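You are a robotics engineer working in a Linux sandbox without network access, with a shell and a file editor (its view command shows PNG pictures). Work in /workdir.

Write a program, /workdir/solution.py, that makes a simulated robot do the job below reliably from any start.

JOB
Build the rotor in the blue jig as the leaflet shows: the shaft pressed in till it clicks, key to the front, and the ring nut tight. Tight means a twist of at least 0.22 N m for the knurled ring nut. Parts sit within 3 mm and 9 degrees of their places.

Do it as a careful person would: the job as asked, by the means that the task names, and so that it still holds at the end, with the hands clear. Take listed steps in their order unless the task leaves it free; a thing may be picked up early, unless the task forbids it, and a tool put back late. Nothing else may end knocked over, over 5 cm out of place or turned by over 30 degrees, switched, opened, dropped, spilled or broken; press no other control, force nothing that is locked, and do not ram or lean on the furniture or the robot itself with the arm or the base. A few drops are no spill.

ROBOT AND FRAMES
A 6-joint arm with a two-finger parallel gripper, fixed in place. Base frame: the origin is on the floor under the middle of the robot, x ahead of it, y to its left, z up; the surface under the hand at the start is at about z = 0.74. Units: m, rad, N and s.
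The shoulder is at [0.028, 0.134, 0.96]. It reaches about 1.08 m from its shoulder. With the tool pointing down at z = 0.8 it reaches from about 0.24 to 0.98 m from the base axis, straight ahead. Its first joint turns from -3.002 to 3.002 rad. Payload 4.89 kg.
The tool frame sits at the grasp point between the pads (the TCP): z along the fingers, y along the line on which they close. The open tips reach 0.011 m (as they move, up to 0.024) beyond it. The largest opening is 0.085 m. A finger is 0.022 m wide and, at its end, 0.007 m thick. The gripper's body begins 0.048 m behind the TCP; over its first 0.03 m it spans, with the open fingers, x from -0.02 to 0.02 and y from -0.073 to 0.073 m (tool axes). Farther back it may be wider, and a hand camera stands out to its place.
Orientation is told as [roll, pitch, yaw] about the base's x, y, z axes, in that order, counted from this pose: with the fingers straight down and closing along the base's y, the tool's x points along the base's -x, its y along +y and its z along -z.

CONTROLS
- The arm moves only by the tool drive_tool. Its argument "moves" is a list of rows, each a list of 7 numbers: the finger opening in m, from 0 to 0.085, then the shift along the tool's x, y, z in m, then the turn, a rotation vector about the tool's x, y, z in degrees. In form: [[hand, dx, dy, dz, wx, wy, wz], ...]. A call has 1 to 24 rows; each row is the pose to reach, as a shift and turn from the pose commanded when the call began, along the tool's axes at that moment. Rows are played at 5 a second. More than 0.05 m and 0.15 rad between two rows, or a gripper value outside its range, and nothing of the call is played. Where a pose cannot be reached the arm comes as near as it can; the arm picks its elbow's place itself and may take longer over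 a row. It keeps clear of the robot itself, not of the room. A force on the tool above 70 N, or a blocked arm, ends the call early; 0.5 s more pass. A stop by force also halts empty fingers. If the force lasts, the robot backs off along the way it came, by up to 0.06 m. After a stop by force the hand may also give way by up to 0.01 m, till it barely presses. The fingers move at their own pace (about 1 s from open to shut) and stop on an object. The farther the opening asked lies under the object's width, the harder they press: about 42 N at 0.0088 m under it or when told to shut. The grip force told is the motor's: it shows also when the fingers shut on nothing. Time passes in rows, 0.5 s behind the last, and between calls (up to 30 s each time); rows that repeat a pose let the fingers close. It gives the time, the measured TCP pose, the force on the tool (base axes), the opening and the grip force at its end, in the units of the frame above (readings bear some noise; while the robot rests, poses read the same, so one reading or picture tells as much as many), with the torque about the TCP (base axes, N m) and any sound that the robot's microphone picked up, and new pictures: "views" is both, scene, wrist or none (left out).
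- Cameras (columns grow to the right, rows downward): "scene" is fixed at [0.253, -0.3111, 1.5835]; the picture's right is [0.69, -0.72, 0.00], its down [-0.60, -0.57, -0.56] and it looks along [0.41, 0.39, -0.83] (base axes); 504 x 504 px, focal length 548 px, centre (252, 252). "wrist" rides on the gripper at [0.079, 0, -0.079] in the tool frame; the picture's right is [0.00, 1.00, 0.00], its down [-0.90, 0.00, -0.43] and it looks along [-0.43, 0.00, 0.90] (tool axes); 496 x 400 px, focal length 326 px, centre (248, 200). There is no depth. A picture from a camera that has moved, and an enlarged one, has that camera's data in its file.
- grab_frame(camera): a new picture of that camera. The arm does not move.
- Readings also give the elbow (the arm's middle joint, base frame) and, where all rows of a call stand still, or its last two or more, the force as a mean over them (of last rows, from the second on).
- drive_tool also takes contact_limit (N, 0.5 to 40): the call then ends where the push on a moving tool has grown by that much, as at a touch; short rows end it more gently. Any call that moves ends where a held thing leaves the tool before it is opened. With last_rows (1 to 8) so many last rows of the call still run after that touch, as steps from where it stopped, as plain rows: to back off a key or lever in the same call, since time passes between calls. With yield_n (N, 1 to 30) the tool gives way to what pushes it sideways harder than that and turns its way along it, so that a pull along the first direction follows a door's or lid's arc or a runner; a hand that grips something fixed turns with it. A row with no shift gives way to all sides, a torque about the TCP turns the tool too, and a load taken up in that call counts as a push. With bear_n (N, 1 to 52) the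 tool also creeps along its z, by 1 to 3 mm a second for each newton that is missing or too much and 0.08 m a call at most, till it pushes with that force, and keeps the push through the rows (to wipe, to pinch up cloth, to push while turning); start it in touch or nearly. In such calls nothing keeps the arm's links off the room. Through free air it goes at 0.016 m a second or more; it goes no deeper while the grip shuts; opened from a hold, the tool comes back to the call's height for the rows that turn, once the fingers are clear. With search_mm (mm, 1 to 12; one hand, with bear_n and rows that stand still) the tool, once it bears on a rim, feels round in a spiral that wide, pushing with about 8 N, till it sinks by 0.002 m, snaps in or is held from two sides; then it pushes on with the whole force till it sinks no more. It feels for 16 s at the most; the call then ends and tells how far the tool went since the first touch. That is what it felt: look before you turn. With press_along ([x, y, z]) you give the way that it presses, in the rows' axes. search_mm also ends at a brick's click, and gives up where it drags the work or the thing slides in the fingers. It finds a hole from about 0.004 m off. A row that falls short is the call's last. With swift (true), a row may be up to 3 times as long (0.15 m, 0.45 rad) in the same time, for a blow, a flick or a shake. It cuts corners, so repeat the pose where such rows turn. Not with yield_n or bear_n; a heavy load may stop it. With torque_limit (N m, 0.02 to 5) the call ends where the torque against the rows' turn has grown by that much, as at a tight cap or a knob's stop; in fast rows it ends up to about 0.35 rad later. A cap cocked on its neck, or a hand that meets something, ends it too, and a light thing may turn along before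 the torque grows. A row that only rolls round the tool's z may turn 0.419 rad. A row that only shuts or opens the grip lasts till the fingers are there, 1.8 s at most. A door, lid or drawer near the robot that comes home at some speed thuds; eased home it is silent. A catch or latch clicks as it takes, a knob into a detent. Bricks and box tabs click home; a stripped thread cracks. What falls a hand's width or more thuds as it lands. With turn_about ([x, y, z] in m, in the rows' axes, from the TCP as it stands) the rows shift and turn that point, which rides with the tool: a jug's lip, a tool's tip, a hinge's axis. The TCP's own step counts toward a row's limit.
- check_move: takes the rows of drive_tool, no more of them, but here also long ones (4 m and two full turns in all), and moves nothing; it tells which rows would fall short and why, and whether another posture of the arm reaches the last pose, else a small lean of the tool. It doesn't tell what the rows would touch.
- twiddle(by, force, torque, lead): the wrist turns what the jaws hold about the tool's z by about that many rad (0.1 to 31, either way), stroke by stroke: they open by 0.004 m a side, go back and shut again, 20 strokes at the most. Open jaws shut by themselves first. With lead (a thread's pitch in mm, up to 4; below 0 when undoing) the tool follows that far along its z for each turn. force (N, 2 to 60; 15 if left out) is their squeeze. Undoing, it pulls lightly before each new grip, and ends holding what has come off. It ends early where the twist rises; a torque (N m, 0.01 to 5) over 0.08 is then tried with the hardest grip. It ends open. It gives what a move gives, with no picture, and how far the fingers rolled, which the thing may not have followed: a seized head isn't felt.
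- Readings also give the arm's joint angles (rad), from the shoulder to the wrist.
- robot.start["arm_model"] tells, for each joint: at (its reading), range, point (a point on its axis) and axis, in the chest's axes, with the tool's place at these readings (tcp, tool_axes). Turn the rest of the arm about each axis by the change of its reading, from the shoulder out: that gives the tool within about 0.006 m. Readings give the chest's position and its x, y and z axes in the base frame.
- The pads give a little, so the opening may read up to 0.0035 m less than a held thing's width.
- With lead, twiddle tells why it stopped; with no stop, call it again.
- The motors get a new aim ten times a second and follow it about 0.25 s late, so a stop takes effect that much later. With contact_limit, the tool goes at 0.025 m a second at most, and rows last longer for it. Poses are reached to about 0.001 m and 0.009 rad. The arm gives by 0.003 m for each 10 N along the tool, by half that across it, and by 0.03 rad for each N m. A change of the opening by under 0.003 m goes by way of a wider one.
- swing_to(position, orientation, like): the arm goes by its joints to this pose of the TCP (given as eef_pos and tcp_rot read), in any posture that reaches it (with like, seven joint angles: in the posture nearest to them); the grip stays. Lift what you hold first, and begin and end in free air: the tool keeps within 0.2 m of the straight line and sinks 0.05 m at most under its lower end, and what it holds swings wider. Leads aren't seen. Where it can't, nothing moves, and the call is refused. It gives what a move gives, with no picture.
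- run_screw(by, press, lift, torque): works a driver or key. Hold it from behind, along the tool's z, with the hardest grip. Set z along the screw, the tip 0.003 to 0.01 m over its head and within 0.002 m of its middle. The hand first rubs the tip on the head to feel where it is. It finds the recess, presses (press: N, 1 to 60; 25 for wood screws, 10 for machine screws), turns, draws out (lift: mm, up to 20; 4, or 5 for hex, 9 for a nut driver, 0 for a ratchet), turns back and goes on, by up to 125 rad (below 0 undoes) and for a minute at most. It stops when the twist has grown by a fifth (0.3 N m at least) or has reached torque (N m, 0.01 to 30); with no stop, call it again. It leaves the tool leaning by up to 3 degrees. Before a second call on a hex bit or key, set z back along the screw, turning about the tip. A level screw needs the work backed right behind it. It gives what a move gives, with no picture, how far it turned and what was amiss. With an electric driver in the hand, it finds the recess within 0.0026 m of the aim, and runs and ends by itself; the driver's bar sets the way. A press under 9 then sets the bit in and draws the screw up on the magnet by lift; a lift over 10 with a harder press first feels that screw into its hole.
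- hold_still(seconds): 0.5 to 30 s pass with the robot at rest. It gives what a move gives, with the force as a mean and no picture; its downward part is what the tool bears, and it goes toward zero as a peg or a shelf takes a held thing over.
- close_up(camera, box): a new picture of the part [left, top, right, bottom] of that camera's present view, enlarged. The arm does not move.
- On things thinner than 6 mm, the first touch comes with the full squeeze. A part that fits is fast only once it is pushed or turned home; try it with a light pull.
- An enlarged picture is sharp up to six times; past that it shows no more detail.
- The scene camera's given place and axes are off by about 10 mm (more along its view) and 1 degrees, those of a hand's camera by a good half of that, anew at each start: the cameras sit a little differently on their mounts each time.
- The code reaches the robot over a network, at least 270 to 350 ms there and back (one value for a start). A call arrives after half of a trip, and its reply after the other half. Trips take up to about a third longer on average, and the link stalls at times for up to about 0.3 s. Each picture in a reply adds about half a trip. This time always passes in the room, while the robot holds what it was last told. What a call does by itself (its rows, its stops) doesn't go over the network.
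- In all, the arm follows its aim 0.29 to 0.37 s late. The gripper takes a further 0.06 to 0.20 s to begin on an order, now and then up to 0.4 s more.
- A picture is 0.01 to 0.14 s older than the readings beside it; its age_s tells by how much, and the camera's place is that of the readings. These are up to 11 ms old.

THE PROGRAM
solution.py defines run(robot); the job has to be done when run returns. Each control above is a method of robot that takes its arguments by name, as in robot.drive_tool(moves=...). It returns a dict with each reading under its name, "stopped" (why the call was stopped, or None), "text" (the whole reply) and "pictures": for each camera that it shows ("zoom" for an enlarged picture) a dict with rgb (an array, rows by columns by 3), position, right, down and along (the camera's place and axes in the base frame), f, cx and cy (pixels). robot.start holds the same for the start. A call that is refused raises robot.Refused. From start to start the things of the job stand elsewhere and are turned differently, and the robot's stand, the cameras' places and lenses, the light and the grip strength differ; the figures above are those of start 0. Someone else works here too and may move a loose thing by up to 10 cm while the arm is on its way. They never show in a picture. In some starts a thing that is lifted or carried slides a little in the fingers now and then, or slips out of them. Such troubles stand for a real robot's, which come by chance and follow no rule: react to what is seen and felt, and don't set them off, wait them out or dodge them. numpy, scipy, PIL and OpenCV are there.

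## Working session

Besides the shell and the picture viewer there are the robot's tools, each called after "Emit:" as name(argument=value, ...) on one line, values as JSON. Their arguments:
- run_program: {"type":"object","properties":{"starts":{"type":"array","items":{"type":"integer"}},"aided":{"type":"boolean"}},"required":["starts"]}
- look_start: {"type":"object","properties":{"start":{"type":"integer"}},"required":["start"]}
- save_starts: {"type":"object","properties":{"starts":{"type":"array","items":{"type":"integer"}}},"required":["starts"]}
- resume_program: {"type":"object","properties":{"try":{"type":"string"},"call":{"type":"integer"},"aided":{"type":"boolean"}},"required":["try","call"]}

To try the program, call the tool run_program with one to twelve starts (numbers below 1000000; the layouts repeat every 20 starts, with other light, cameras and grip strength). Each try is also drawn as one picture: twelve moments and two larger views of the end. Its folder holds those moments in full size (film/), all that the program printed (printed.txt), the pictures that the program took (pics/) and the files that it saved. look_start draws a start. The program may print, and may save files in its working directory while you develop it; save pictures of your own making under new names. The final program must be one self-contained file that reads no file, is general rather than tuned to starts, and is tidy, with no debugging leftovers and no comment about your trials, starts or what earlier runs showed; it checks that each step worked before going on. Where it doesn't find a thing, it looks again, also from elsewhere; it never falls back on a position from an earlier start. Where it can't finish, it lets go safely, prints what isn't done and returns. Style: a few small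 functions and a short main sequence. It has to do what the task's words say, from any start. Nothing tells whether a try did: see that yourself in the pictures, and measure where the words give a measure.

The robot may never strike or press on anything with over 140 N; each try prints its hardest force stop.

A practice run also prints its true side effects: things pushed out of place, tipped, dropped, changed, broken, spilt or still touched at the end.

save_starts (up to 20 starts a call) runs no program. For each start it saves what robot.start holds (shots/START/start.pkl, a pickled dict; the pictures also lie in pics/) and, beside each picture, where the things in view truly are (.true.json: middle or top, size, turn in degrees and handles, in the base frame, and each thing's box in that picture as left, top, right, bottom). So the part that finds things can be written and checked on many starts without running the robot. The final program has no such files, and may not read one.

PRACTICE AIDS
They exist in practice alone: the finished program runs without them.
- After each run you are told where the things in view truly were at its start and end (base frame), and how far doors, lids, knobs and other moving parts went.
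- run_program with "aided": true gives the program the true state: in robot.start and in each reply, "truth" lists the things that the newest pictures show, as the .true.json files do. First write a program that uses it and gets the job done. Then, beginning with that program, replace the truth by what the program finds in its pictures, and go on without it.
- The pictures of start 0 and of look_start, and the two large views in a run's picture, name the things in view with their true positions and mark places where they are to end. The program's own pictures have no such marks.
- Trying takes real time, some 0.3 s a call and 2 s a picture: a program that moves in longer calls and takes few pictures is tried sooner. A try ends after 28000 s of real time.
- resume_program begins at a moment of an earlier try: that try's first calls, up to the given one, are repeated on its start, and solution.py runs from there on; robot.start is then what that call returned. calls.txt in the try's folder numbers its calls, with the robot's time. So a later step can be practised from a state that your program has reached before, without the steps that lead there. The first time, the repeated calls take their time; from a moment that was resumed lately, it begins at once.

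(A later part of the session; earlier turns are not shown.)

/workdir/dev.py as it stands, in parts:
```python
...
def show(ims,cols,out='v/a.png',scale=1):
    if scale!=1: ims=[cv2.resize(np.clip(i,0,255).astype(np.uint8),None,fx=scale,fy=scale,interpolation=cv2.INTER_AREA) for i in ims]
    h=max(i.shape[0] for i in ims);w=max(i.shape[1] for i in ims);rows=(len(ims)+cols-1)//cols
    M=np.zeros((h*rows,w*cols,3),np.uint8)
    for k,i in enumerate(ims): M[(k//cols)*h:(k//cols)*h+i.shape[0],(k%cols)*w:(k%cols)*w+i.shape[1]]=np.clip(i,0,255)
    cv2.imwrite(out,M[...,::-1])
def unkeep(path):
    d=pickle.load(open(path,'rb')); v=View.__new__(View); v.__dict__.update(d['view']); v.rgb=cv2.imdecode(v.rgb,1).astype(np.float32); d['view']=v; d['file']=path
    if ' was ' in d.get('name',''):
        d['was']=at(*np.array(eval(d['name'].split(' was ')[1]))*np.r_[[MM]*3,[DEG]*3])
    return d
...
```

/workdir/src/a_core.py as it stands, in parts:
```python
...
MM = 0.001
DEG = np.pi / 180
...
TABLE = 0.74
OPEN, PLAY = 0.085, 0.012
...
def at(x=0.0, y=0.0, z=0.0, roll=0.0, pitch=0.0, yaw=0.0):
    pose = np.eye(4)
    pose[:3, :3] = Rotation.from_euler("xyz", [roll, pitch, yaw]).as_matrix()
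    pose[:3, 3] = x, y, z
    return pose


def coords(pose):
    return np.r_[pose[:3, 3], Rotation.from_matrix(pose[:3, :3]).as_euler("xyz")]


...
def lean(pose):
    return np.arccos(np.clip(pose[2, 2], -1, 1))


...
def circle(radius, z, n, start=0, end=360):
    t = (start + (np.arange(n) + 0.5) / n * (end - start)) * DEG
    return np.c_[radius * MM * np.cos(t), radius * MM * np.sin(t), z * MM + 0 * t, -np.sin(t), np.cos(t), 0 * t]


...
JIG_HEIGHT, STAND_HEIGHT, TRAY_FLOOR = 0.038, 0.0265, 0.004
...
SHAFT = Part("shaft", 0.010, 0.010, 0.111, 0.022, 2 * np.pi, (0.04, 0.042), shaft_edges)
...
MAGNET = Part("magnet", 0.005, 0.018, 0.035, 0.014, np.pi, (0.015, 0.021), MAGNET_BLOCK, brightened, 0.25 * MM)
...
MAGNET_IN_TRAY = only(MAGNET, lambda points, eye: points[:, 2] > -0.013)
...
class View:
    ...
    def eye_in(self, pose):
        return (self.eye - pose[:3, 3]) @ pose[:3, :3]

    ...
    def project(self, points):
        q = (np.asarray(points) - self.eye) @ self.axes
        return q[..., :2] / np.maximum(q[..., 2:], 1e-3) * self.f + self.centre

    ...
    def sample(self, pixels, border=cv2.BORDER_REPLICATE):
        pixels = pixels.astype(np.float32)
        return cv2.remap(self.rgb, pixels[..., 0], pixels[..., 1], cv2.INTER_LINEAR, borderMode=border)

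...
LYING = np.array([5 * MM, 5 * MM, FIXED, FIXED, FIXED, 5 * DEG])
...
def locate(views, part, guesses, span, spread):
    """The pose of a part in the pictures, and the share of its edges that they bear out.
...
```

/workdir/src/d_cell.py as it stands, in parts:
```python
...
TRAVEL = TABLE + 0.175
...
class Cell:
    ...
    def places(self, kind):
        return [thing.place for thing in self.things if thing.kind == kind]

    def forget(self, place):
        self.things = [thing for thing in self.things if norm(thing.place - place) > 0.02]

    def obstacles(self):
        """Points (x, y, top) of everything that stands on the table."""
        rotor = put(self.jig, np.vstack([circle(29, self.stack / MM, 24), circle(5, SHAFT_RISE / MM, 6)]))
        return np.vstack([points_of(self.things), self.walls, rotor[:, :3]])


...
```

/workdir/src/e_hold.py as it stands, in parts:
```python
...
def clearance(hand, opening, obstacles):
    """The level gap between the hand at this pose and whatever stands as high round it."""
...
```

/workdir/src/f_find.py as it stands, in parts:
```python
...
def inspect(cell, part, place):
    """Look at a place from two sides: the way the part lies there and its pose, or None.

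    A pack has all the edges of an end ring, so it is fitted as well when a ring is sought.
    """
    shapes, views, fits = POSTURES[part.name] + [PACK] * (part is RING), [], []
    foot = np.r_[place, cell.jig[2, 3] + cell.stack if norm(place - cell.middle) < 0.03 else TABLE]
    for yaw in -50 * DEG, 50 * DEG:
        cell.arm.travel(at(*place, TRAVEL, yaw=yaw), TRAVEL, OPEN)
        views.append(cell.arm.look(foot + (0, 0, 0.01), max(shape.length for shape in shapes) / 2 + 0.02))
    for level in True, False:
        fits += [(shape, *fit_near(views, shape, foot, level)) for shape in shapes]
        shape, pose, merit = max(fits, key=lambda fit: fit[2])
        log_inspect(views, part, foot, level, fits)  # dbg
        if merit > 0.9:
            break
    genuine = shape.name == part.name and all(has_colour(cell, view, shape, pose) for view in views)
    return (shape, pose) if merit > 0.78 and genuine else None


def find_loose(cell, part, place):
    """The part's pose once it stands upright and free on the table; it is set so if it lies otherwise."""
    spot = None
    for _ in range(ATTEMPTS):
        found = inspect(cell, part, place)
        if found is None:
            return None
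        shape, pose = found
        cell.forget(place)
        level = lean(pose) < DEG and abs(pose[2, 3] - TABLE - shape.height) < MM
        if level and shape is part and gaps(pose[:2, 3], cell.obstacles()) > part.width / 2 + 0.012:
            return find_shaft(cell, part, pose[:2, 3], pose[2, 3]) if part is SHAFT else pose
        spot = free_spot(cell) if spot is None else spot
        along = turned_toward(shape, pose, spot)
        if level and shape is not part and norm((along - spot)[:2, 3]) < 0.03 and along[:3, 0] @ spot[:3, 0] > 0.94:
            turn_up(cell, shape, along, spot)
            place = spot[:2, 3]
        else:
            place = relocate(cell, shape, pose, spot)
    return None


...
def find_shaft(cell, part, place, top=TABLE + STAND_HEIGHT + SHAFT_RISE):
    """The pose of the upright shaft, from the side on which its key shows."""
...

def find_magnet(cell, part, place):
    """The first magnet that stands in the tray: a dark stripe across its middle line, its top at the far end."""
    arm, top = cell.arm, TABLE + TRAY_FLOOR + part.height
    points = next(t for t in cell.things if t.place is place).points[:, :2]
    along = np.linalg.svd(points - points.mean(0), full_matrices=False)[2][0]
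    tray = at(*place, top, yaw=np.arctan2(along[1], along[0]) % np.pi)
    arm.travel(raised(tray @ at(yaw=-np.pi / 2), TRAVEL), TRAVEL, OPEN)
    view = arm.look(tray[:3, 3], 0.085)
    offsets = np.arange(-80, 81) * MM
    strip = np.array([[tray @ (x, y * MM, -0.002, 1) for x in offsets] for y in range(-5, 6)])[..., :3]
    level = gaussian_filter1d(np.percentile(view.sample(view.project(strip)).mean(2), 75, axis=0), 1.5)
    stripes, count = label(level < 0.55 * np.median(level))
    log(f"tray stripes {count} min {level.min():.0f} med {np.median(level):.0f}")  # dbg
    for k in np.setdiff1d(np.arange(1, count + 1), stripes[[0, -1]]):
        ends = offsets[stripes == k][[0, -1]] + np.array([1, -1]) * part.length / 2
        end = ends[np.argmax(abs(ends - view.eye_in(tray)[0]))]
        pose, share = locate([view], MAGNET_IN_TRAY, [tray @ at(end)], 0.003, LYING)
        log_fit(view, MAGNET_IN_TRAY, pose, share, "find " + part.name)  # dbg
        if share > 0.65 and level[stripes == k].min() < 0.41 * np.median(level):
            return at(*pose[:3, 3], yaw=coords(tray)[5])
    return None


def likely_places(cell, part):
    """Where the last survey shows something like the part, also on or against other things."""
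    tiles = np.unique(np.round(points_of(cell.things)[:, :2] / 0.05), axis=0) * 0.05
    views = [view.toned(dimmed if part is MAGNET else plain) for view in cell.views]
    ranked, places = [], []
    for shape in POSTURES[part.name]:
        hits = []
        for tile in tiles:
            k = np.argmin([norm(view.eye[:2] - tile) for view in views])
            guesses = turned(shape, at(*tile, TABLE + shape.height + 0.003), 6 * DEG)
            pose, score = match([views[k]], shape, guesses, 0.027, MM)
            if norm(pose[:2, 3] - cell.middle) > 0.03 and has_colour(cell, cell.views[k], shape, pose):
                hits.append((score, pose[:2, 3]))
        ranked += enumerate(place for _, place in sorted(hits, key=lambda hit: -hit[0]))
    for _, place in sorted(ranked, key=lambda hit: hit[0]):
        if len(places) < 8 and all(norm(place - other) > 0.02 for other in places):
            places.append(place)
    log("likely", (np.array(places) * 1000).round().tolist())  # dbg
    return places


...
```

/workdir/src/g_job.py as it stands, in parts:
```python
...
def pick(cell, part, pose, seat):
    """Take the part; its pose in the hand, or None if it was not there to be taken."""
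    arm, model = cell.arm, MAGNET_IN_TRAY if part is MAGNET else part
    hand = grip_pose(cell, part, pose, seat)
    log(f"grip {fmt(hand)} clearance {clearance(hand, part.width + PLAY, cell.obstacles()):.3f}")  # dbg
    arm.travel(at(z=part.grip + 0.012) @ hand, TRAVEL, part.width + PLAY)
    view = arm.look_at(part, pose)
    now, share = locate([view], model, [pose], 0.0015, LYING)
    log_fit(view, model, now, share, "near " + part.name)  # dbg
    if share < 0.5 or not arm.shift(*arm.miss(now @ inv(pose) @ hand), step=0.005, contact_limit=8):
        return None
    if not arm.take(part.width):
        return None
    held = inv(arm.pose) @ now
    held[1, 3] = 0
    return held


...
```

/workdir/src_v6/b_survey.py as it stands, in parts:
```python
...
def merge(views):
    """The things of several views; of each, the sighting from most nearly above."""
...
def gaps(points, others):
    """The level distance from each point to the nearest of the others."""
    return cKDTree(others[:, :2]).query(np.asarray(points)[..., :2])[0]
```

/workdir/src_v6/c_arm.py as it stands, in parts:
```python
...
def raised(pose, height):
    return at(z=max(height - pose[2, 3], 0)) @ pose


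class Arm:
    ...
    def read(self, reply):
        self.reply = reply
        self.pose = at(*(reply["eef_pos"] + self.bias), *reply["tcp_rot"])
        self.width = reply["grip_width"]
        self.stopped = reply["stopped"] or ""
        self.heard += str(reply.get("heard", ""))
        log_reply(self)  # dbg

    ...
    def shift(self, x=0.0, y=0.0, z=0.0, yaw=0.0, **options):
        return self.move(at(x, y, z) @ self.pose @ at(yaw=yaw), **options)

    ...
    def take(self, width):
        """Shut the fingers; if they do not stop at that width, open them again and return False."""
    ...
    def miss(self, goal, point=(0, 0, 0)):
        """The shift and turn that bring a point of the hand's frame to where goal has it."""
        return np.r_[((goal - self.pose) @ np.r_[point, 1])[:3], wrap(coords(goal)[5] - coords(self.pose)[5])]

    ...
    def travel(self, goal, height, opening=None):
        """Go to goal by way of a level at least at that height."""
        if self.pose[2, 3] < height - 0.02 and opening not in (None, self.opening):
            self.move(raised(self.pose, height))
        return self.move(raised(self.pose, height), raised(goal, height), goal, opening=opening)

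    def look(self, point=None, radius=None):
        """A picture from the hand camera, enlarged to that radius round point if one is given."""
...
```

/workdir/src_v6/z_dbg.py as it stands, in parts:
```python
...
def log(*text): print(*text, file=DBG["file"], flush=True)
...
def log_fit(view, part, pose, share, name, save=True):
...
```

View /workdir/v/a.png

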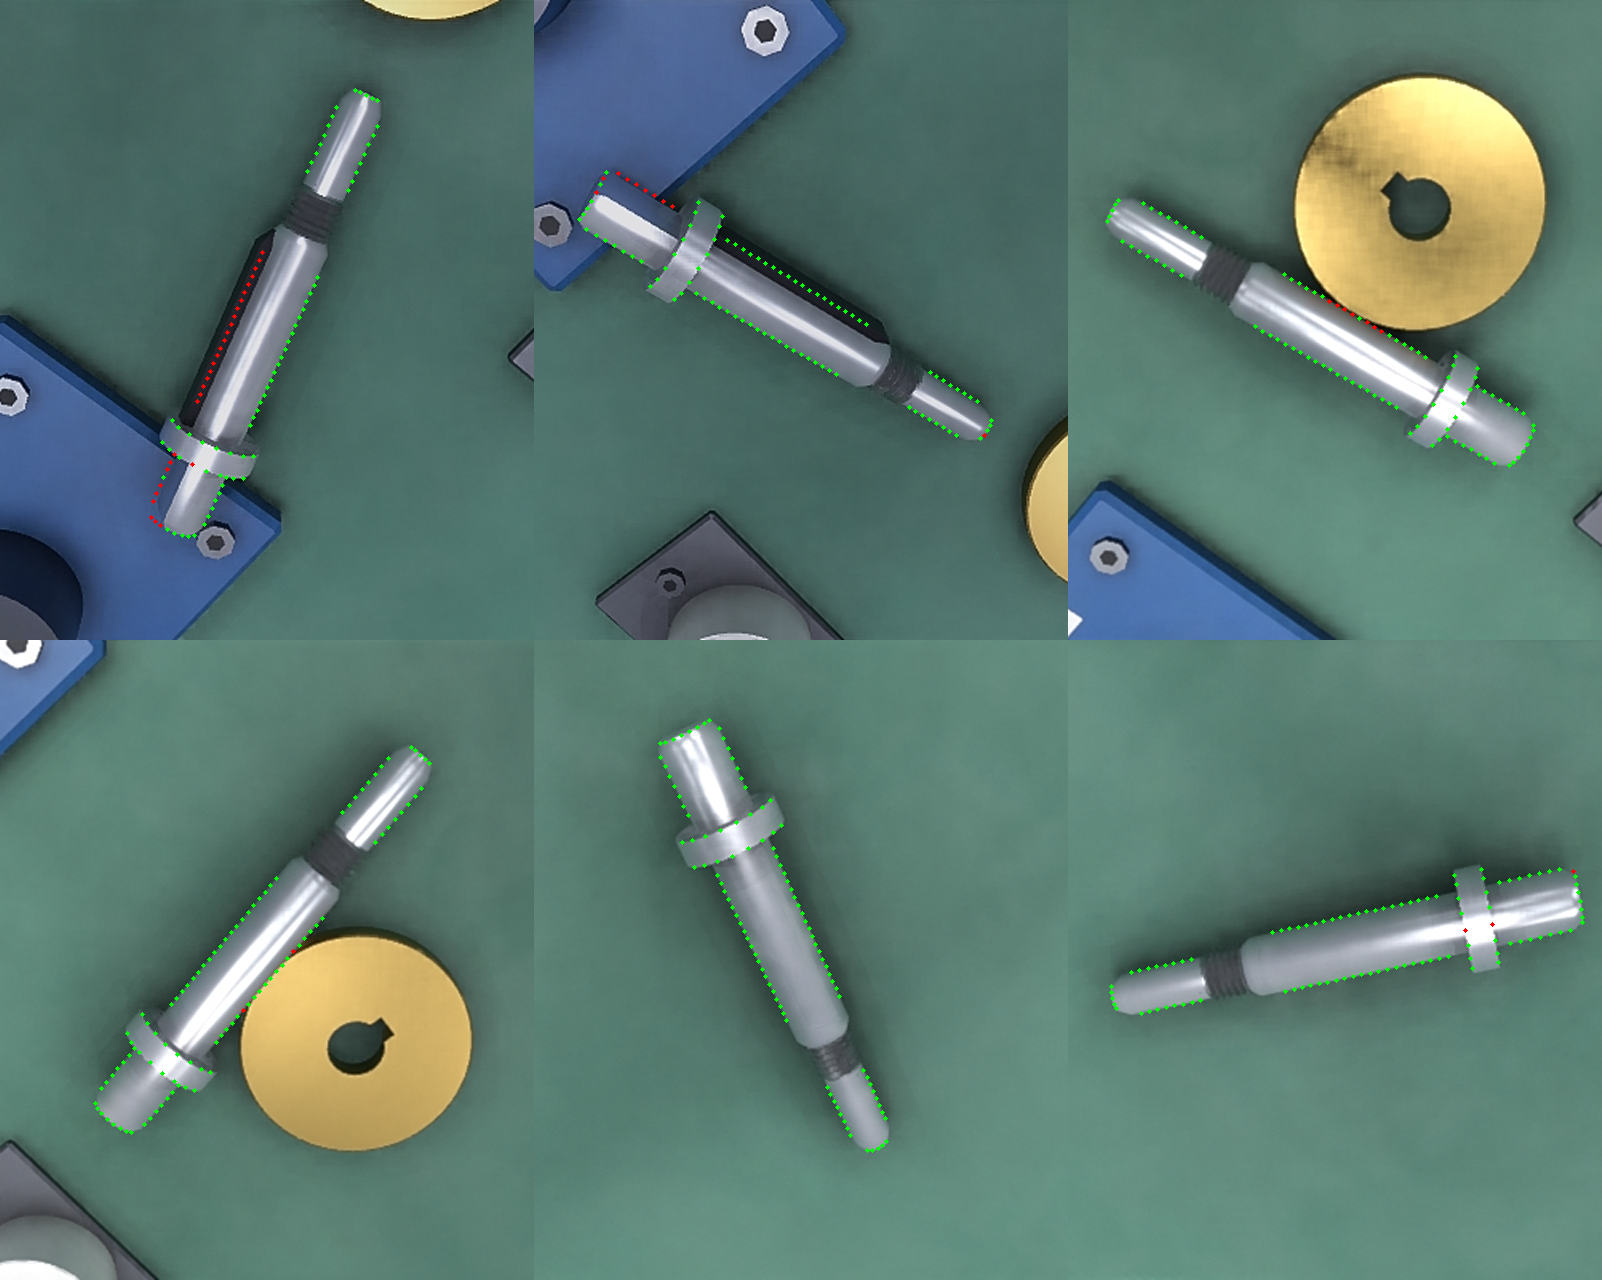

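View /workdir/runs/025_start6/film.png

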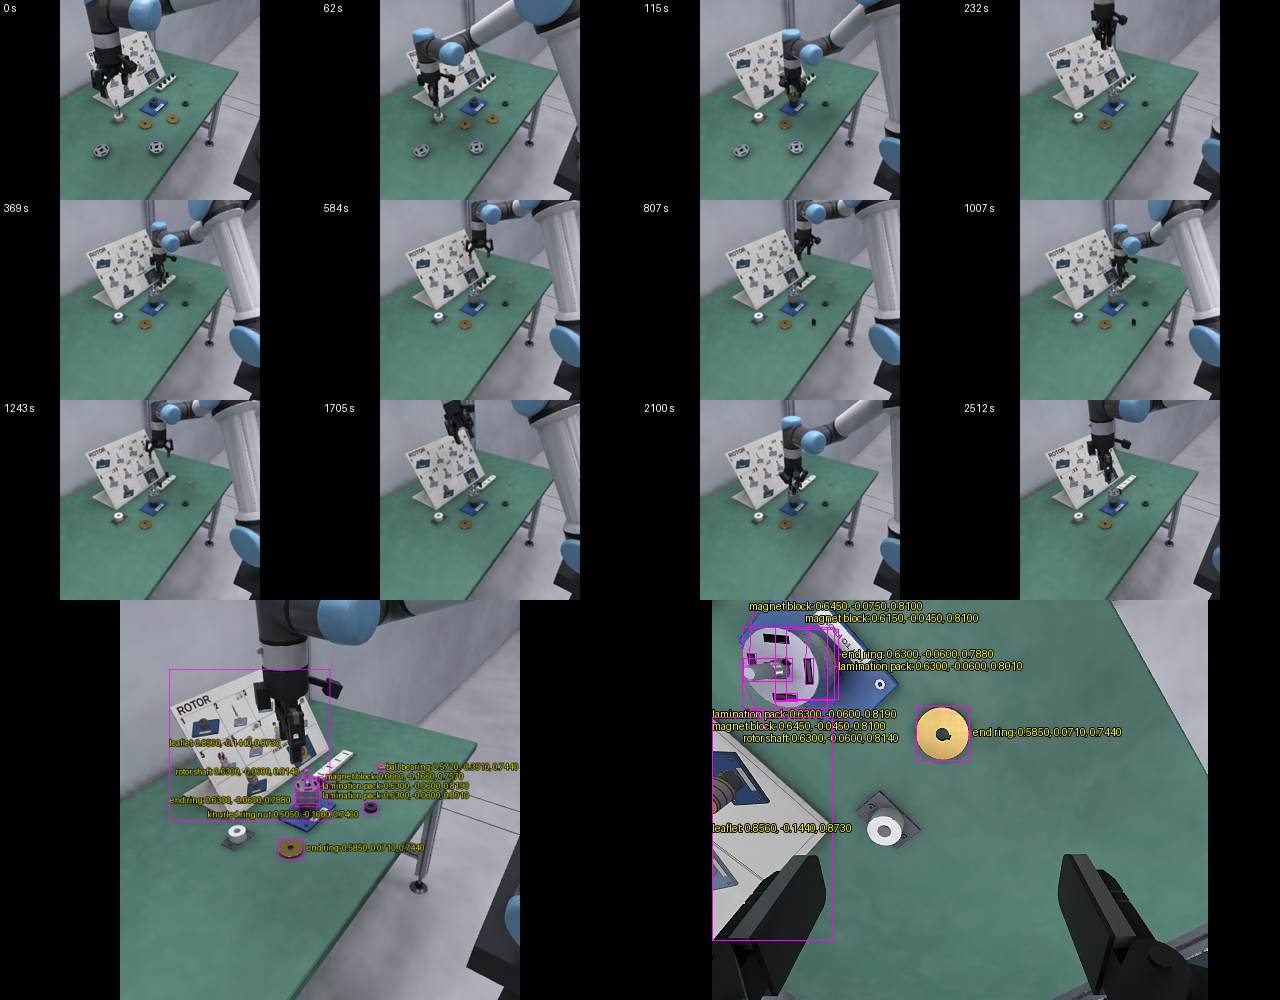

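```bash
cd /workdir && cat > t78.py <<'E'
from dev import *
ims=[]
for s in (14,15,16):
    for k in range(3):
        d=unkeep(f'runs/025_start6/survey{s}_{k}.pkl'); v=d['view']
        u=v.project(np.array([0.666,-0.166,0.757]))
        if 20<u[0]<476 and 20<u[1]<380:
            x,y=u.astype(int); pad=cv2.copyMakeBorder(v.rgb,50,50,50,50,cv2.BORDER_CONSTANT)
            ims.append(cv2.resize(pad[y:y+100,x:x+100],None,fx=4,fy=4,interpolation=cv2.INTER_CUBIC))
show(ims,3)
E
python3 t78.py; grep -E "^(things|likely|tray)" runs/025_start6/log.txt | tail -12 | cut -c1-400; grep -E "^fit1[1-4].*inspect" runs/025_start6/log.txt | cut -c1-200 | head -40
```

```text
things 12 [('jig', [632, -58]), ('ball bearing', [573, -350]), ('tray', [691, -275]), ('stand', [713, 112]), ('end ring', [587, 72]), ('ring nut', [507, -160])]
tray stripes 1 min 49 med 173
things 13 [('jig', [631, -59]), ('ball bearing', [574, -350]), ('tray', [691, -274]), ('stand', [713, 112]), ('end ring', [587, 73]), ('ring nut', [506, -159]), ('other', [668, -160])]
tray stripes 0 min 108 med 179
things 14 [('jig', [632, -59]), ('ball bearing', [574, -350]), ('tray', [691, -274]), ('stand', [712, 112]), ('end ring', [587, 72]), ('ring nut', [506, -159]), ('other', [667, -160])]
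tray stripes 0 min 107 med 183
likely [[690.0, -366.0], [722.0, 129.0], [507.0, -158.0], [576.0, 39.0]]
things 15 [('ring nut', [573, -350]), ('jig', [633, -59]), ('ring nut', [506, -159]), ('lamination pack', [587, 73]), ('stand', [714, 112])]
likely [[707.0, 137.0], [612.0, 87.0], [658.0, -72.0], [505.0, -156.0], [558.0, 86.0], [683.0, 112.0], [557.0, 53.0]]
things 16 [('ball bearing', [574, -351]), ('stand', [712, 113]), ('tray', [691, -275]), ('jig', [625, -59]), ('end ring', [587, 73]), ('other', [667, -161]), ('ring nut', [507, -160])]
tray stripes 1 min 102 med 191
likely [[508.0, -161.0], [602.0, 64.0], [577.0, 100.0], [567.0, 69.0]]
fit112 inspect magnet level=True posture 0 of [0.82, 0.64, 0.5]: [692.2, -353.0, 745.0, 0.0, 0.0, -1.0] share 0.82 TRUE [666.0, -166.0, 757.0] top 775 yaw -104.0 tilt 0
fit113 inspect magnet level=False posture 0 of [0.82, 0.64, 0.5, 0.7, 0.73, 0.56]: [692.2, -353.0, 745.0, 0.0, 0.0, -1.0] share 0.82 TRUE [666.0, -166.0, 757.0] top 775 yaw -104.0 tilt 0
fit114 inspect magnet level=True posture 0 of [0.58, 0.58, 0.36]: [706.7, 135.2, 745.0, 0.0, -0.0, -179.8] share 0.58 TRUE [645.0, -45.0, 810.0] top 827 yaw -134.0 tilt 0
fit115 inspect magnet level=False posture 1 of [0.58, 0.58, 0.36, 0.53, 0.64, 0.62]: [704.2, 134.0, 774.2, 1.1, 4.3, 179.2] share 0.64 TRUE [645.0, -45.0, 810.0] top 827 yaw -134.0 tilt 0
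fit116 inspect magnet level=True posture 2 of [0.38, 0.41, 0.45]: [496.3, -152.6, 775.0, -0.0, -0.0, 128.9] share 0.45 TRUE [615.0, -45.0, 810.0] top 827 yaw 135.0 tilt 180
fit117 inspect magnet level=False posture 2 of [0.38, 0.41, 0.45, 0.42, 0.46, 0.51]: [496.1, -159.1, 780.7, -9.2, -15.1, 118.6] share 0.51 TRUE [615.0, -45.0, 810.0] top 827 yaw 135.0 tilt 180
fit118 inspect magnet level=True posture 2 of [0.31, 0.18, 0.33]: [566.3, 55.6, 775.0, -0.0, -0.0, 43.7] share 0.33 TRUE [615.0, -45.0, 810.0] top 827 yaw 135.0 tilt 180
fit119 inspect magnet level=False posture 0 of [0.31, 0.18, 0.33, 0.37, 0.22, 0.33]: [579.1, 49.7, 754.8, -44.0, -18.9, 155.6] share 0.37 TRUE [615.0, -45.0, 810.0] top 827 yaw 135.0 tilt 180
fit120 inspect magnet level=True posture 0 of [0.59, 0.48, 0.39]: [706.7, 135.0, 745.0, 0.0, 0.0, -179.9] share 0.59 TRUE [645.0, -45.0, 810.0] top 827 yaw -134.0 tilt 0
fit121 inspect magnet level=False posture 2 of [0.59, 0.48, 0.39, 0.61, 0.52, 0.62]: [714.7, 130.1, 771.8, -14.5, -21.9, 91.8] share 0.62 TRUE [645.0, -45.0, 810.0] top 827 yaw -134.0 tilt 0
fit122 inspect magnet level=True posture 0 of [0.34, 0.28, 0.15]: [594.8, 85.5, 745.0, 0.0, 0.0, -30.1] share 0.34 TRUE [615.0, -45.0, 810.0] top 827 yaw 135.0 tilt 180
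fit123 inspect magnet level=False posture 0 of [0.34, 0.28, 0.15, 0.19, 0.16, 0.18]: [594.8, 85.5, 745.0, 0.0, 0.0, -30.1] share 0.34 TRUE [615.0, -45.0, 810.0] top 827 yaw 135.0 tilt 180
fit124 inspect magnet level=True posture 2 of [0.35, 0.39, 0.52]: [656.9, -59.9, 775.0, -0.0, 0.0, -126.0] share 0.52 TRUE [645.0, -45.0, 810.0] top 827 yaw -134.0 tilt 0
fit125 inspect magnet level=False posture 2 of [0.35, 0.39, 0.52, 0.45, 0.33, 0.55]: [657.3, -61.7, 775.6, -3.4, 4.0, -135.0] share 0.55 TRUE [645.0, -75.0, 810.0] top 827 yaw -45.0 tilt 180
fit126 inspect magnet level=True posture 0 of [0.48, 0.32, 0.4]: [499.9, -161.3, 745.0, -0.0, 0.0, 89.5] share 0.48 TRUE [666.0, -166.0, 757.0] top 775 yaw -104.0 tilt 0
fit127 inspect magnet level=False posture 2 of [0.48, 0.32, 0.4, 0.45, 0.3, 0.54]: [495.9, -151.6, 769.5, 4.7, 28.0, 113.6] share 0.54 TRUE [615.0, -45.0, 810.0] top 827 yaw 135.0 tilt 180
fit128 inspect magnet level=True posture 2 of [0.28, 0.3, 0.39]: [560.8, 70.9, 775.0, -0.0, 0.0, 178.2] share 0.39 TRUE [615.0, -45.0, 810.0] top 827 yaw 135.0 tilt 180
fit129 inspect magnet level=False posture 2 of [0.28, 0.3, 0.39, 0.29, 0.27, 0.34]: [560.8, 70.9, 775.0, -0.0, 0.0, 178.2] share 0.39 TRUE [615.0, -45.0, 810.0] top 827 yaw 135.0 tilt 180
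fit130 inspect magnet level=True posture 0 of [0.56, 0.52, 0.44]: [698.7, 126.9, 745.0, 0.0, -0.0, 90.4] share 0.56 TRUE [645.0, -45.0, 810.0] top 827 yaw -134.0 tilt 0
fit131 inspect magnet level=False posture 1 of [0.56, 0.52, 0.44, 0.51, 0.59, 0.49]: [688.5, 104.5, 763.7, 8.2, -0.4, -90.0] share 0.59 TRUE [645.0, -45.0, 810.0] top 827 yaw -134.0 tilt 0
fit132 inspect magnet level=True posture 2 of [0.25, 0.26, 0.38]: [560.8, 72.1, 775.0, -0.0, -0.0, -1.3] share 0.38 TRUE [615.0, -45.0, 810.0] top 827 yaw 135.0 tilt 180
fit133 inspect magnet level=False posture 2 of [0.25, 0.26, 0.38, 0.28, 0.26, 0.32]: [560.8, 72.1, 775.0, -0.0, -0.0, -1.3] share 0.38 TRUE [615.0, -45.0, 810.0] top 827 yaw 135.0 tilt 180
fit134 inspect magnet level=True posture 0 of [0.48, 0.37, 0.43]: [499.4, -161.0, 745.0, 0.0, -0.0, 85.8] share 0.48 TRUE [666.0, -166.0, 757.0] top 775 yaw -104.0 tilt 0
fit135 inspect magnet level=False posture 0 of [0.48, 0.37, 0.43, 0.42, 0.35, 0.44]: [499.4, -161.0, 745.0, 0.0, -0.0, 85.8] share 0.48 TRUE [666.0, -166.0, 757.0] top 775 yaw -104.0 tilt 0
fit136 inspect magnet level=True posture 0 of [0.38, 0.35, 0.18]: [596.9, 73.6, 745.0, 0.0, -0.0, 177.3] share 0.38 TRUE [615.0, -45.0, 810.0] top 827 yaw 135.0 tilt 180
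fit137 inspect magnet level=False posture 0 of [0.38, 0.35, 0.18, 0.25, 0.33, 0.28]: [596.9, 73.6, 745.0, 0.0, -0.0, 177.3] share 0.38 TRUE [615.0, -45.0, 810.0] top 827 yaw 135.0 tilt 180
fit138 inspect magnet level=True posture 1 of [0.25, 0.32, 0.28]: [561.4, 85.9, 758.0, -0.0, -0.0, 48.5] share 0.32 TRUE [615.0, -45.0, 810.0] top 827 yaw 135.0 tilt 180
fit139 inspect magnet level=False posture 1 of [0.25, 0.32, 0.28, 0.19, 0.24, 0.31]: [561.4, 85.9, 758.0, -0.0, -0.0, 48.5] share 0.32 TRUE [615.0, -45.0, 810.0] top 827 yaw 135.0 tilt 180
fit140 inspect magnet level=True posture 2 of [0.28, 0.31, 0.39]: [582.2, 70.3, 775.0, 0.0, 0.0, 175.6] share 0.39 TRUE [615.0, -45.0, 810.0] top 827 yaw 135.0 tilt 180
fit141 inspect magnet level=False posture 2 of [0.28, 0.31, 0.39, 0.32, 0.25, 0.31]: [582.2, 70.3, 775.0, 0.0, 0.0, 175.6] share 0.39 TRUE [615.0, -45.0, 810.0] top 827 yaw 135.0 tilt 180
```

View /workdir/v/a.png

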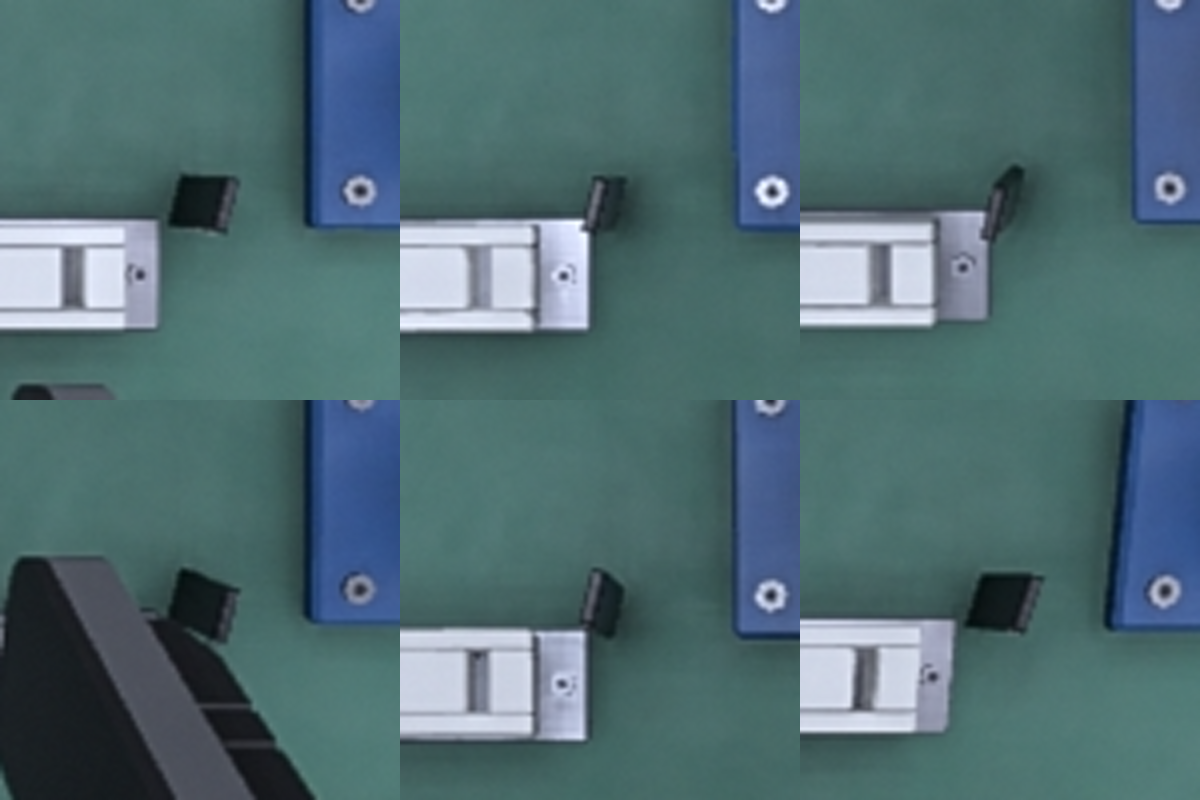

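```bash
cd /workdir && cp -r src src_v7pre && python3 - <<'E'
import re
def sub(path, a, b):
    s=open(path).read(); assert s.count(a)==1,(path,a,s.count(a)); open(path,'w').write(s.replace(a,b))
f='src/f_find.py'
sub(f,"""    return (shape, pose) if merit > 0.78 and genuine else None""",
"""    return (shape, pose) if merit > (0.68 if part is SHAFT else 0.78) and genuine else None""")
sub(f,"""        cell.forget(place)
        level = lean(pose) < DEG and abs(pose[2, 3] - TABLE - shape.height) < MM
        if level and shape is part and gaps(pose[:2, 3], cell.obstacles()) > part.width / 2 + 0.012:
            return find_shaft(cell, part, pose[:2, 3], pose[2, 3]) if part is SHAFT else pose
""","""        if shape is SHAFT and lean(pose) < 2 * DEG:
            return find_shaft(cell, part, pose[:2, 3], pose[2, 3])
        cell.forget(place)
        level = lean(pose) < DEG and abs(pose[2, 3] - TABLE - shape.height) < MM
        if level and shape is part and gaps(pose[:2, 3], cell.obstacles()) > part.width / 2 + 0.012:
            return pose
""")
old=open(f).read()
a=old.index("def find_magnet"); b=old.index("def likely_places")
new='''def tray_stripes(view, tray):
    """The dark stripes across the tray's middle line: where an upright magnet would have its top in each."""
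    offsets = np.arange(-80, 81) * MM
    strip = np.array([[tray @ (x, y * MM, -0.002, 1) for x in offsets] for y in range(-5, 6)])[..., :3]
    level = gaussian_filter1d(np.percentile(view.sample(view.project(strip)).mean(2), 75, axis=0), 1.5)
    stripes, count = label(level < 0.55 * np.median(level))
    log(f"tray stripes {count} min {level.min():.0f} med {np.median(level):.0f}")  # dbg
    for k in np.setdiff1d(np.arange(1, count + 1), stripes[[0, -1]]):
        ends = offsets[stripes == k][[0, -1]] + np.array([1, -1]) * MAGNET.length / 2
        if level[stripes == k].min() < 0.41 * np.median(level):
            yield tray @ at(ends[np.argmax(abs(ends - view.eye_in(tray)[0]))])


def find_magnet(cell, part, place):
    """A magnet of the tray; one that does not stand true, or was missed before, is treated as a loose one."""
    def misses(pose):
        return sum(norm((grip - pose)[:2, 3]) < 0.015 for grip in cell.missed_grips)

    points = next(t for t in cell.things if t.place is place).points[:, :2]
    along = np.linalg.svd(points - points.mean(0), full_matrices=False)[2][0]
    tray = at(*place, TABLE + TRAY_FLOOR + part.height, yaw=np.arctan2(along[1], along[0]) % np.pi)
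    cell.arm.travel(raised(tray @ at(yaw=-np.pi / 2), TRAVEL), TRAVEL, OPEN)
    view = cell.arm.look(tray[:3, 3], 0.085)
    for guess in sorted(tray_stripes(view, tray), key=misses):
        pose, share = locate([view], MAGNET_IN_TRAY, [guess], 0.003, LYING)
        log_fit(view, MAGNET_IN_TRAY, pose, share, "find " + part.name)  # dbg
        if (share < 0.65 or misses(guess)) and (loose := find_loose(cell, part, guess[:2, 3])) is not None:
            return loose
        if share >= 0.65:
            return at(*pose[:3, 3], yaw=coords(tray)[5])
    return None


'''
open(f,'w').write(old[:a]+new+old[b:])
sub(f,'''    """Where the last survey shows something like the part, also on or against other things."""''',
'''    """Where the last survey shows an unknown thing, or something like the part on or against other things."""''')
sub(f,"    ranked, places = [], []\n","    ranked, places = [], cell.places(\"other\")\n")
g='src/g_job.py'
sub(g,"""    if share < 0.5 or not arm.shift(*arm.miss(now @ inv(pose) @ hand), step=0.005, contact_limit=8):
        return None
    if not arm.take(part.width):
        return None
""","""    there = share > (0.65 if part is MAGNET else 0.5)
    if not (there and arm.shift(*arm.miss(now @ inv(pose) @ hand), step=0.005, contact_limit=8) and arm.take(part.width)):
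        cell.missed_grips.append(hand)
        return None
""")
E
grep -h "near magnet" runs/02[2-4]_start*/log.txt | sed -E 's/.* share ([0-9.]+).*/\1/' | sort -n | uniq -c | head -20; for p in shaft "end ring" "lamination pack" "ring nut" "ball bearing"; do echo $p; grep -h "near $p" runs/02[2-4]_start*/log.txt | sed -E 's/.* share ([0-9.]+).*/\1/' | sort -n | uniq -c | head -5; done; grep -h "^things" runs/02[2-4]_start*/log.txt | grep -c other;  grep -h "^things" runs/02[2-4]_start*/log.txt | wc -l
```

```text
      1 0.14
      1 0.19
      1 0.22
      1 0.31
      1 0.33
      1 0.36
      1 0.38
      1 0.45
      2 0.46
      1 0.47
      3 0.50
      2 0.53
      1 0.56
      1 0.58
      1 0.61
      1 0.72
      1 0.75
      2 0.78
      1 0.80
      1 0.81
shaft
      1 0.82
      3 0.84
      2 0.85
      2 0.86
      1 0.87
end ring
      3 0.00
      1 0.55
      1 0.73
      1 0.79
      2 0.84
lamination pack
      1 0.00
      2 0.01
      1 0.04
      1 0.05
      1 0.16
ring nut
      1 0.00
      1 0.84
      3 0.85
      3 0.86
      1 0.87
ball bearing
     36 1.00
122
207
```

```bash
cd /workdir && grep -h "^things" runs/02[2-4]_start*/log.txt | grep other | sed -E "s/\('(jig|ball bearing|tray|stand|end ring|ring nut|lamination pack)', \[[-0-9, ]+\]\),? ?//g" | cut -c1-150 | awk 'NR%4==0' | head -40
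```

```text
things 1 [('other', [778, 204])]
things 3 [('other', [780, 280])]
things 4 [('other', [633, 331])]
things 2 [('other', [680, 115])]
things 3 [('other', [784, 279])]
things 1 [('other', [302, -84]), ]
things 2 [('other', [674, 218])]
things 4 [('other', [705, -58]), ]
things 1 [('other', [774, 565])]
things 3 [('other', [780, 174])]
things 3 [('other', [792, 232])]
things 3 [('other', [680, 326])]
things 1 [('other', [819, 291]), ('other', [862, 367])]
things 2 [('other', [771, 221])]
things 3 [('other', [678, 131])]
things 1 [('other', [849, 105]), ('other', [873, 77]), ]
things 2 [('other', [845, 191]), ('other', [834, 282])]
things 3 [('other', [778, 290])]
things 7 [('other', [531, 42]), ]
things 2 [('other', [622, 331])]
things 3 [('other', [729, 279])]
things 4 [('other', [615, -203]), ]
things 2 [('other', [784, 285])]
things 1 [('other', [919, 402]), ('other', [941, 458]), ('other', [977, 434]), ('other', [1047, 467]), ('other', [1074, 502])]
things 2 [('other', [668, 245])]
things 13 [('other', [607, -105]), ]
things 17 [('other', [432, -12]), ]
things 2 [('other', [724, 114])]
things 3 [('other', [851, 226]), ('other', [850, 315])]
things 1 [('other', [915, 95]), ('other', [267, -244]), ]
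```

```bash
cd /workdir && grep -E "^things ([2-9]|[1-9][0-9]) .*other', \[(8|9|7[6-9])" runs/02[2-5]_start*/log.txt | sed -E "s/\('(jig|ball bearing|tray|stand|end ring|ring nut|lamination pack)', \[[-0-9, ]+\]\),? ?//g" | cut -c1-150 | head -50
```

```text
runs/022_start31/log.txt:things 2 [('other', [793, 139]), ('other', [794, 233])]
runs/022_start31/log.txt:things 3 [('other', [792, 140]), ('other', [791, 232])]
runs/022_start36/log.txt:things 2 [('other', [780, 277])]
runs/022_start36/log.txt:things 3 [('other', [780, 280])]
runs/022_start40/log.txt:things 2 [('other', [782, 281])]
runs/022_start40/log.txt:things 3 [('other', [784, 279])]
runs/022_start41/log.txt:things 2 [('other', [786, 182])]
runs/022_start41/log.txt:things 3 [('other', [787, 177])]
runs/022_start44/log.txt:things 2 [('other', [779, 170])]
runs/022_start44/log.txt:things 3 [('other', [780, 175])]
runs/023_start44/log.txt:things 2 [('other', [779, 170])]
runs/023_start44/log.txt:things 3 [('other', [780, 174])]
runs/023_start47/log.txt:things 2 [('other', [783, 140]), ('other', [788, 225])]
runs/023_start47/log.txt:things 3 [('other', [792, 232])]
runs/023_start47/log.txt:things 4 [('other', [783, 228])]
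runs/023_start50/log.txt:things 2 [('other', [838, 321])]
runs/023_start50/log.txt:things 3 [('other', [834, 316])]
runs/023_start51/log.txt:things 2 [('other', [771, 221])]
runs/023_start51/log.txt:things 3 [('other', [779, 220])]
runs/023_start53/log.txt:things 2 [('other', [785, 285])]
runs/023_start53/log.txt:things 3 [('other', [783, 281])]
runs/023_start54/log.txt:things 2 [('other', [830, 217])]
runs/023_start54/log.txt:things 3 [('other', [832, 229])]
runs/023_start55/log.txt:things 2 [('other', [845, 191]), ('other', [834, 282])]
runs/023_start55/log.txt:things 3 [('other', [845, 195]), ('other', [836, 287])]
runs/023_start56/log.txt:things 2 [('other', [777, 303])]
runs/023_start56/log.txt:things 3 [('other', [778, 290])]
runs/024_start60/log.txt:things 2 [('other', [784, 285])]
runs/024_start60/log.txt:things 3 [('other', [783, 290])]
runs/024_start61/log.txt:things 4 [('other', [783, 182])]
runs/024_start64/log.txt:things 2 [('other', [777, 180])]
runs/024_start64/log.txt:things 3 [('other', [780, 184])]
runs/024_start70/log.txt:things 2 [('other', [845, 222]), ('other', [841, 300])]
runs/024_start70/log.txt:things 3 [('other', [851, 226]), ('other', [850, 315])]
runs/024_start74/log.txt:things 2 [('other', [847, 137]), ('other', [837, 219])]
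runs/024_start74/log.txt:things 3 [('other', [842, 139]), ('other', [836, 228])]
runs/024_start75/log.txt:things 2 [('other', [862, 188]), ('other', [857, 288])]
runs/024_start75/log.txt:things 3 [('other', [858, 188]), ('other', [856, 286])]
runs/025_start0/log.txt:things 2 [('other', [770, 267])]
runs/025_start0/log.txt:things 3 [('other', [779, 279])]
runs/025_start1/log.txt:things 2 [('other', [791, 166])]
runs/025_start1/log.txt:things 3 [('other', [786, 176])]
runs/025_start1/log.txt:things 4 [('other', [803, -348])]
runs/025_start1/log.txt:things 5 [('other', [804, -269]), ('other', [803, -348])]
runs/025_start1/log.txt:things 6 [('other', [805, -268]), ('other', [803, -348])]
runs/025_start1/log.txt:things 7 [('other', [649, -274]), ('other', [804, -268]), ('other', [803, -349])]
runs/025_start1/log.txt:things 8 [('other', [649, -274]), ('other', [805, -269]), ('other', [803, -348])]
runs/025_start1/log.txt:things 9 [('other', [648, -274]), ('other', [803, -349])]
runs/025_start1/log.txt:things 10 [('other', [803, -349])]
runs/025_start10/log.txt:things 2 [('other', [852, 325])]
```

```bash
cd /workdir && cat > t79.py <<'E'
from dev import *
ims=[]
for run,s in [('024_start70',3),('023_start47',4),('025_start1',7),('024_start75',3)]:
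    views=[unkeep(f'runs/{run}/survey{s:02d}_{k}.pkl')['view'] for k in range(3)]
    things,walls=merge(views)
    for t in things:
        if t.kind=='other':
            print(run,(t.place*1000).round(),len(t.points),round(gaps(t.place,walls),3),[round(clearance(at(*t.place,TRAVEL,yaw=y*DEG),OPEN,walls),3) for y in (-50,0,50)])
    for v in views:
        im=v.rgb.clip(0,255).astype(np.uint8).copy()
        for u in v.project(np.c_[walls[::3,:2],np.full(len(walls[::3]),TABLE+0.008)]): cv2.circle(im,tuple(u.astype(int).tolist()),0,(0,0,255),-1)
        for t in things:
            if t.kind=='other':
                cv2.circle(im,tuple(v.project(np.r_[t.place,TABLE+0.008]).astype(int).tolist()),8,(255,0,0),1)
        ims.append(im)
show(ims,3)
E
python3 t79.py
```

```text
024_start70 [851. 226.] 4 0.021 [np.float64(0.015), np.float64(0.015), np.float64(0.015)]
024_start70 [850. 315.] 9 0.088 [np.float64(0.015), np.float64(0.015), np.float64(0.015)]
023_start47 [783. 228.] 5 0.103 [np.float64(0.015), np.float64(0.015), np.float64(0.015)]
025_start1 [ 649. -274.] 11 0.215 [np.float64(0.015), np.float64(0.015), np.float64(0.015)]
025_start1 [ 804. -268.] 23 0.064 [np.float64(0.015), np.float64(0.015), np.float64(0.015)]
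025_start1 [ 803. -349.] 19 0.068 [np.float64(0.015), np.float64(0.015), np.float64(0.015)]
024_start75 [858. 188.] 5 0.074 [np.float64(0.015), np.float64(0.015), np.float64(0.015)]
024_start75 [856. 286.] 8 0.093 [np.float64(0.015), np.float64(0.015), np.float64(0.015)]
```

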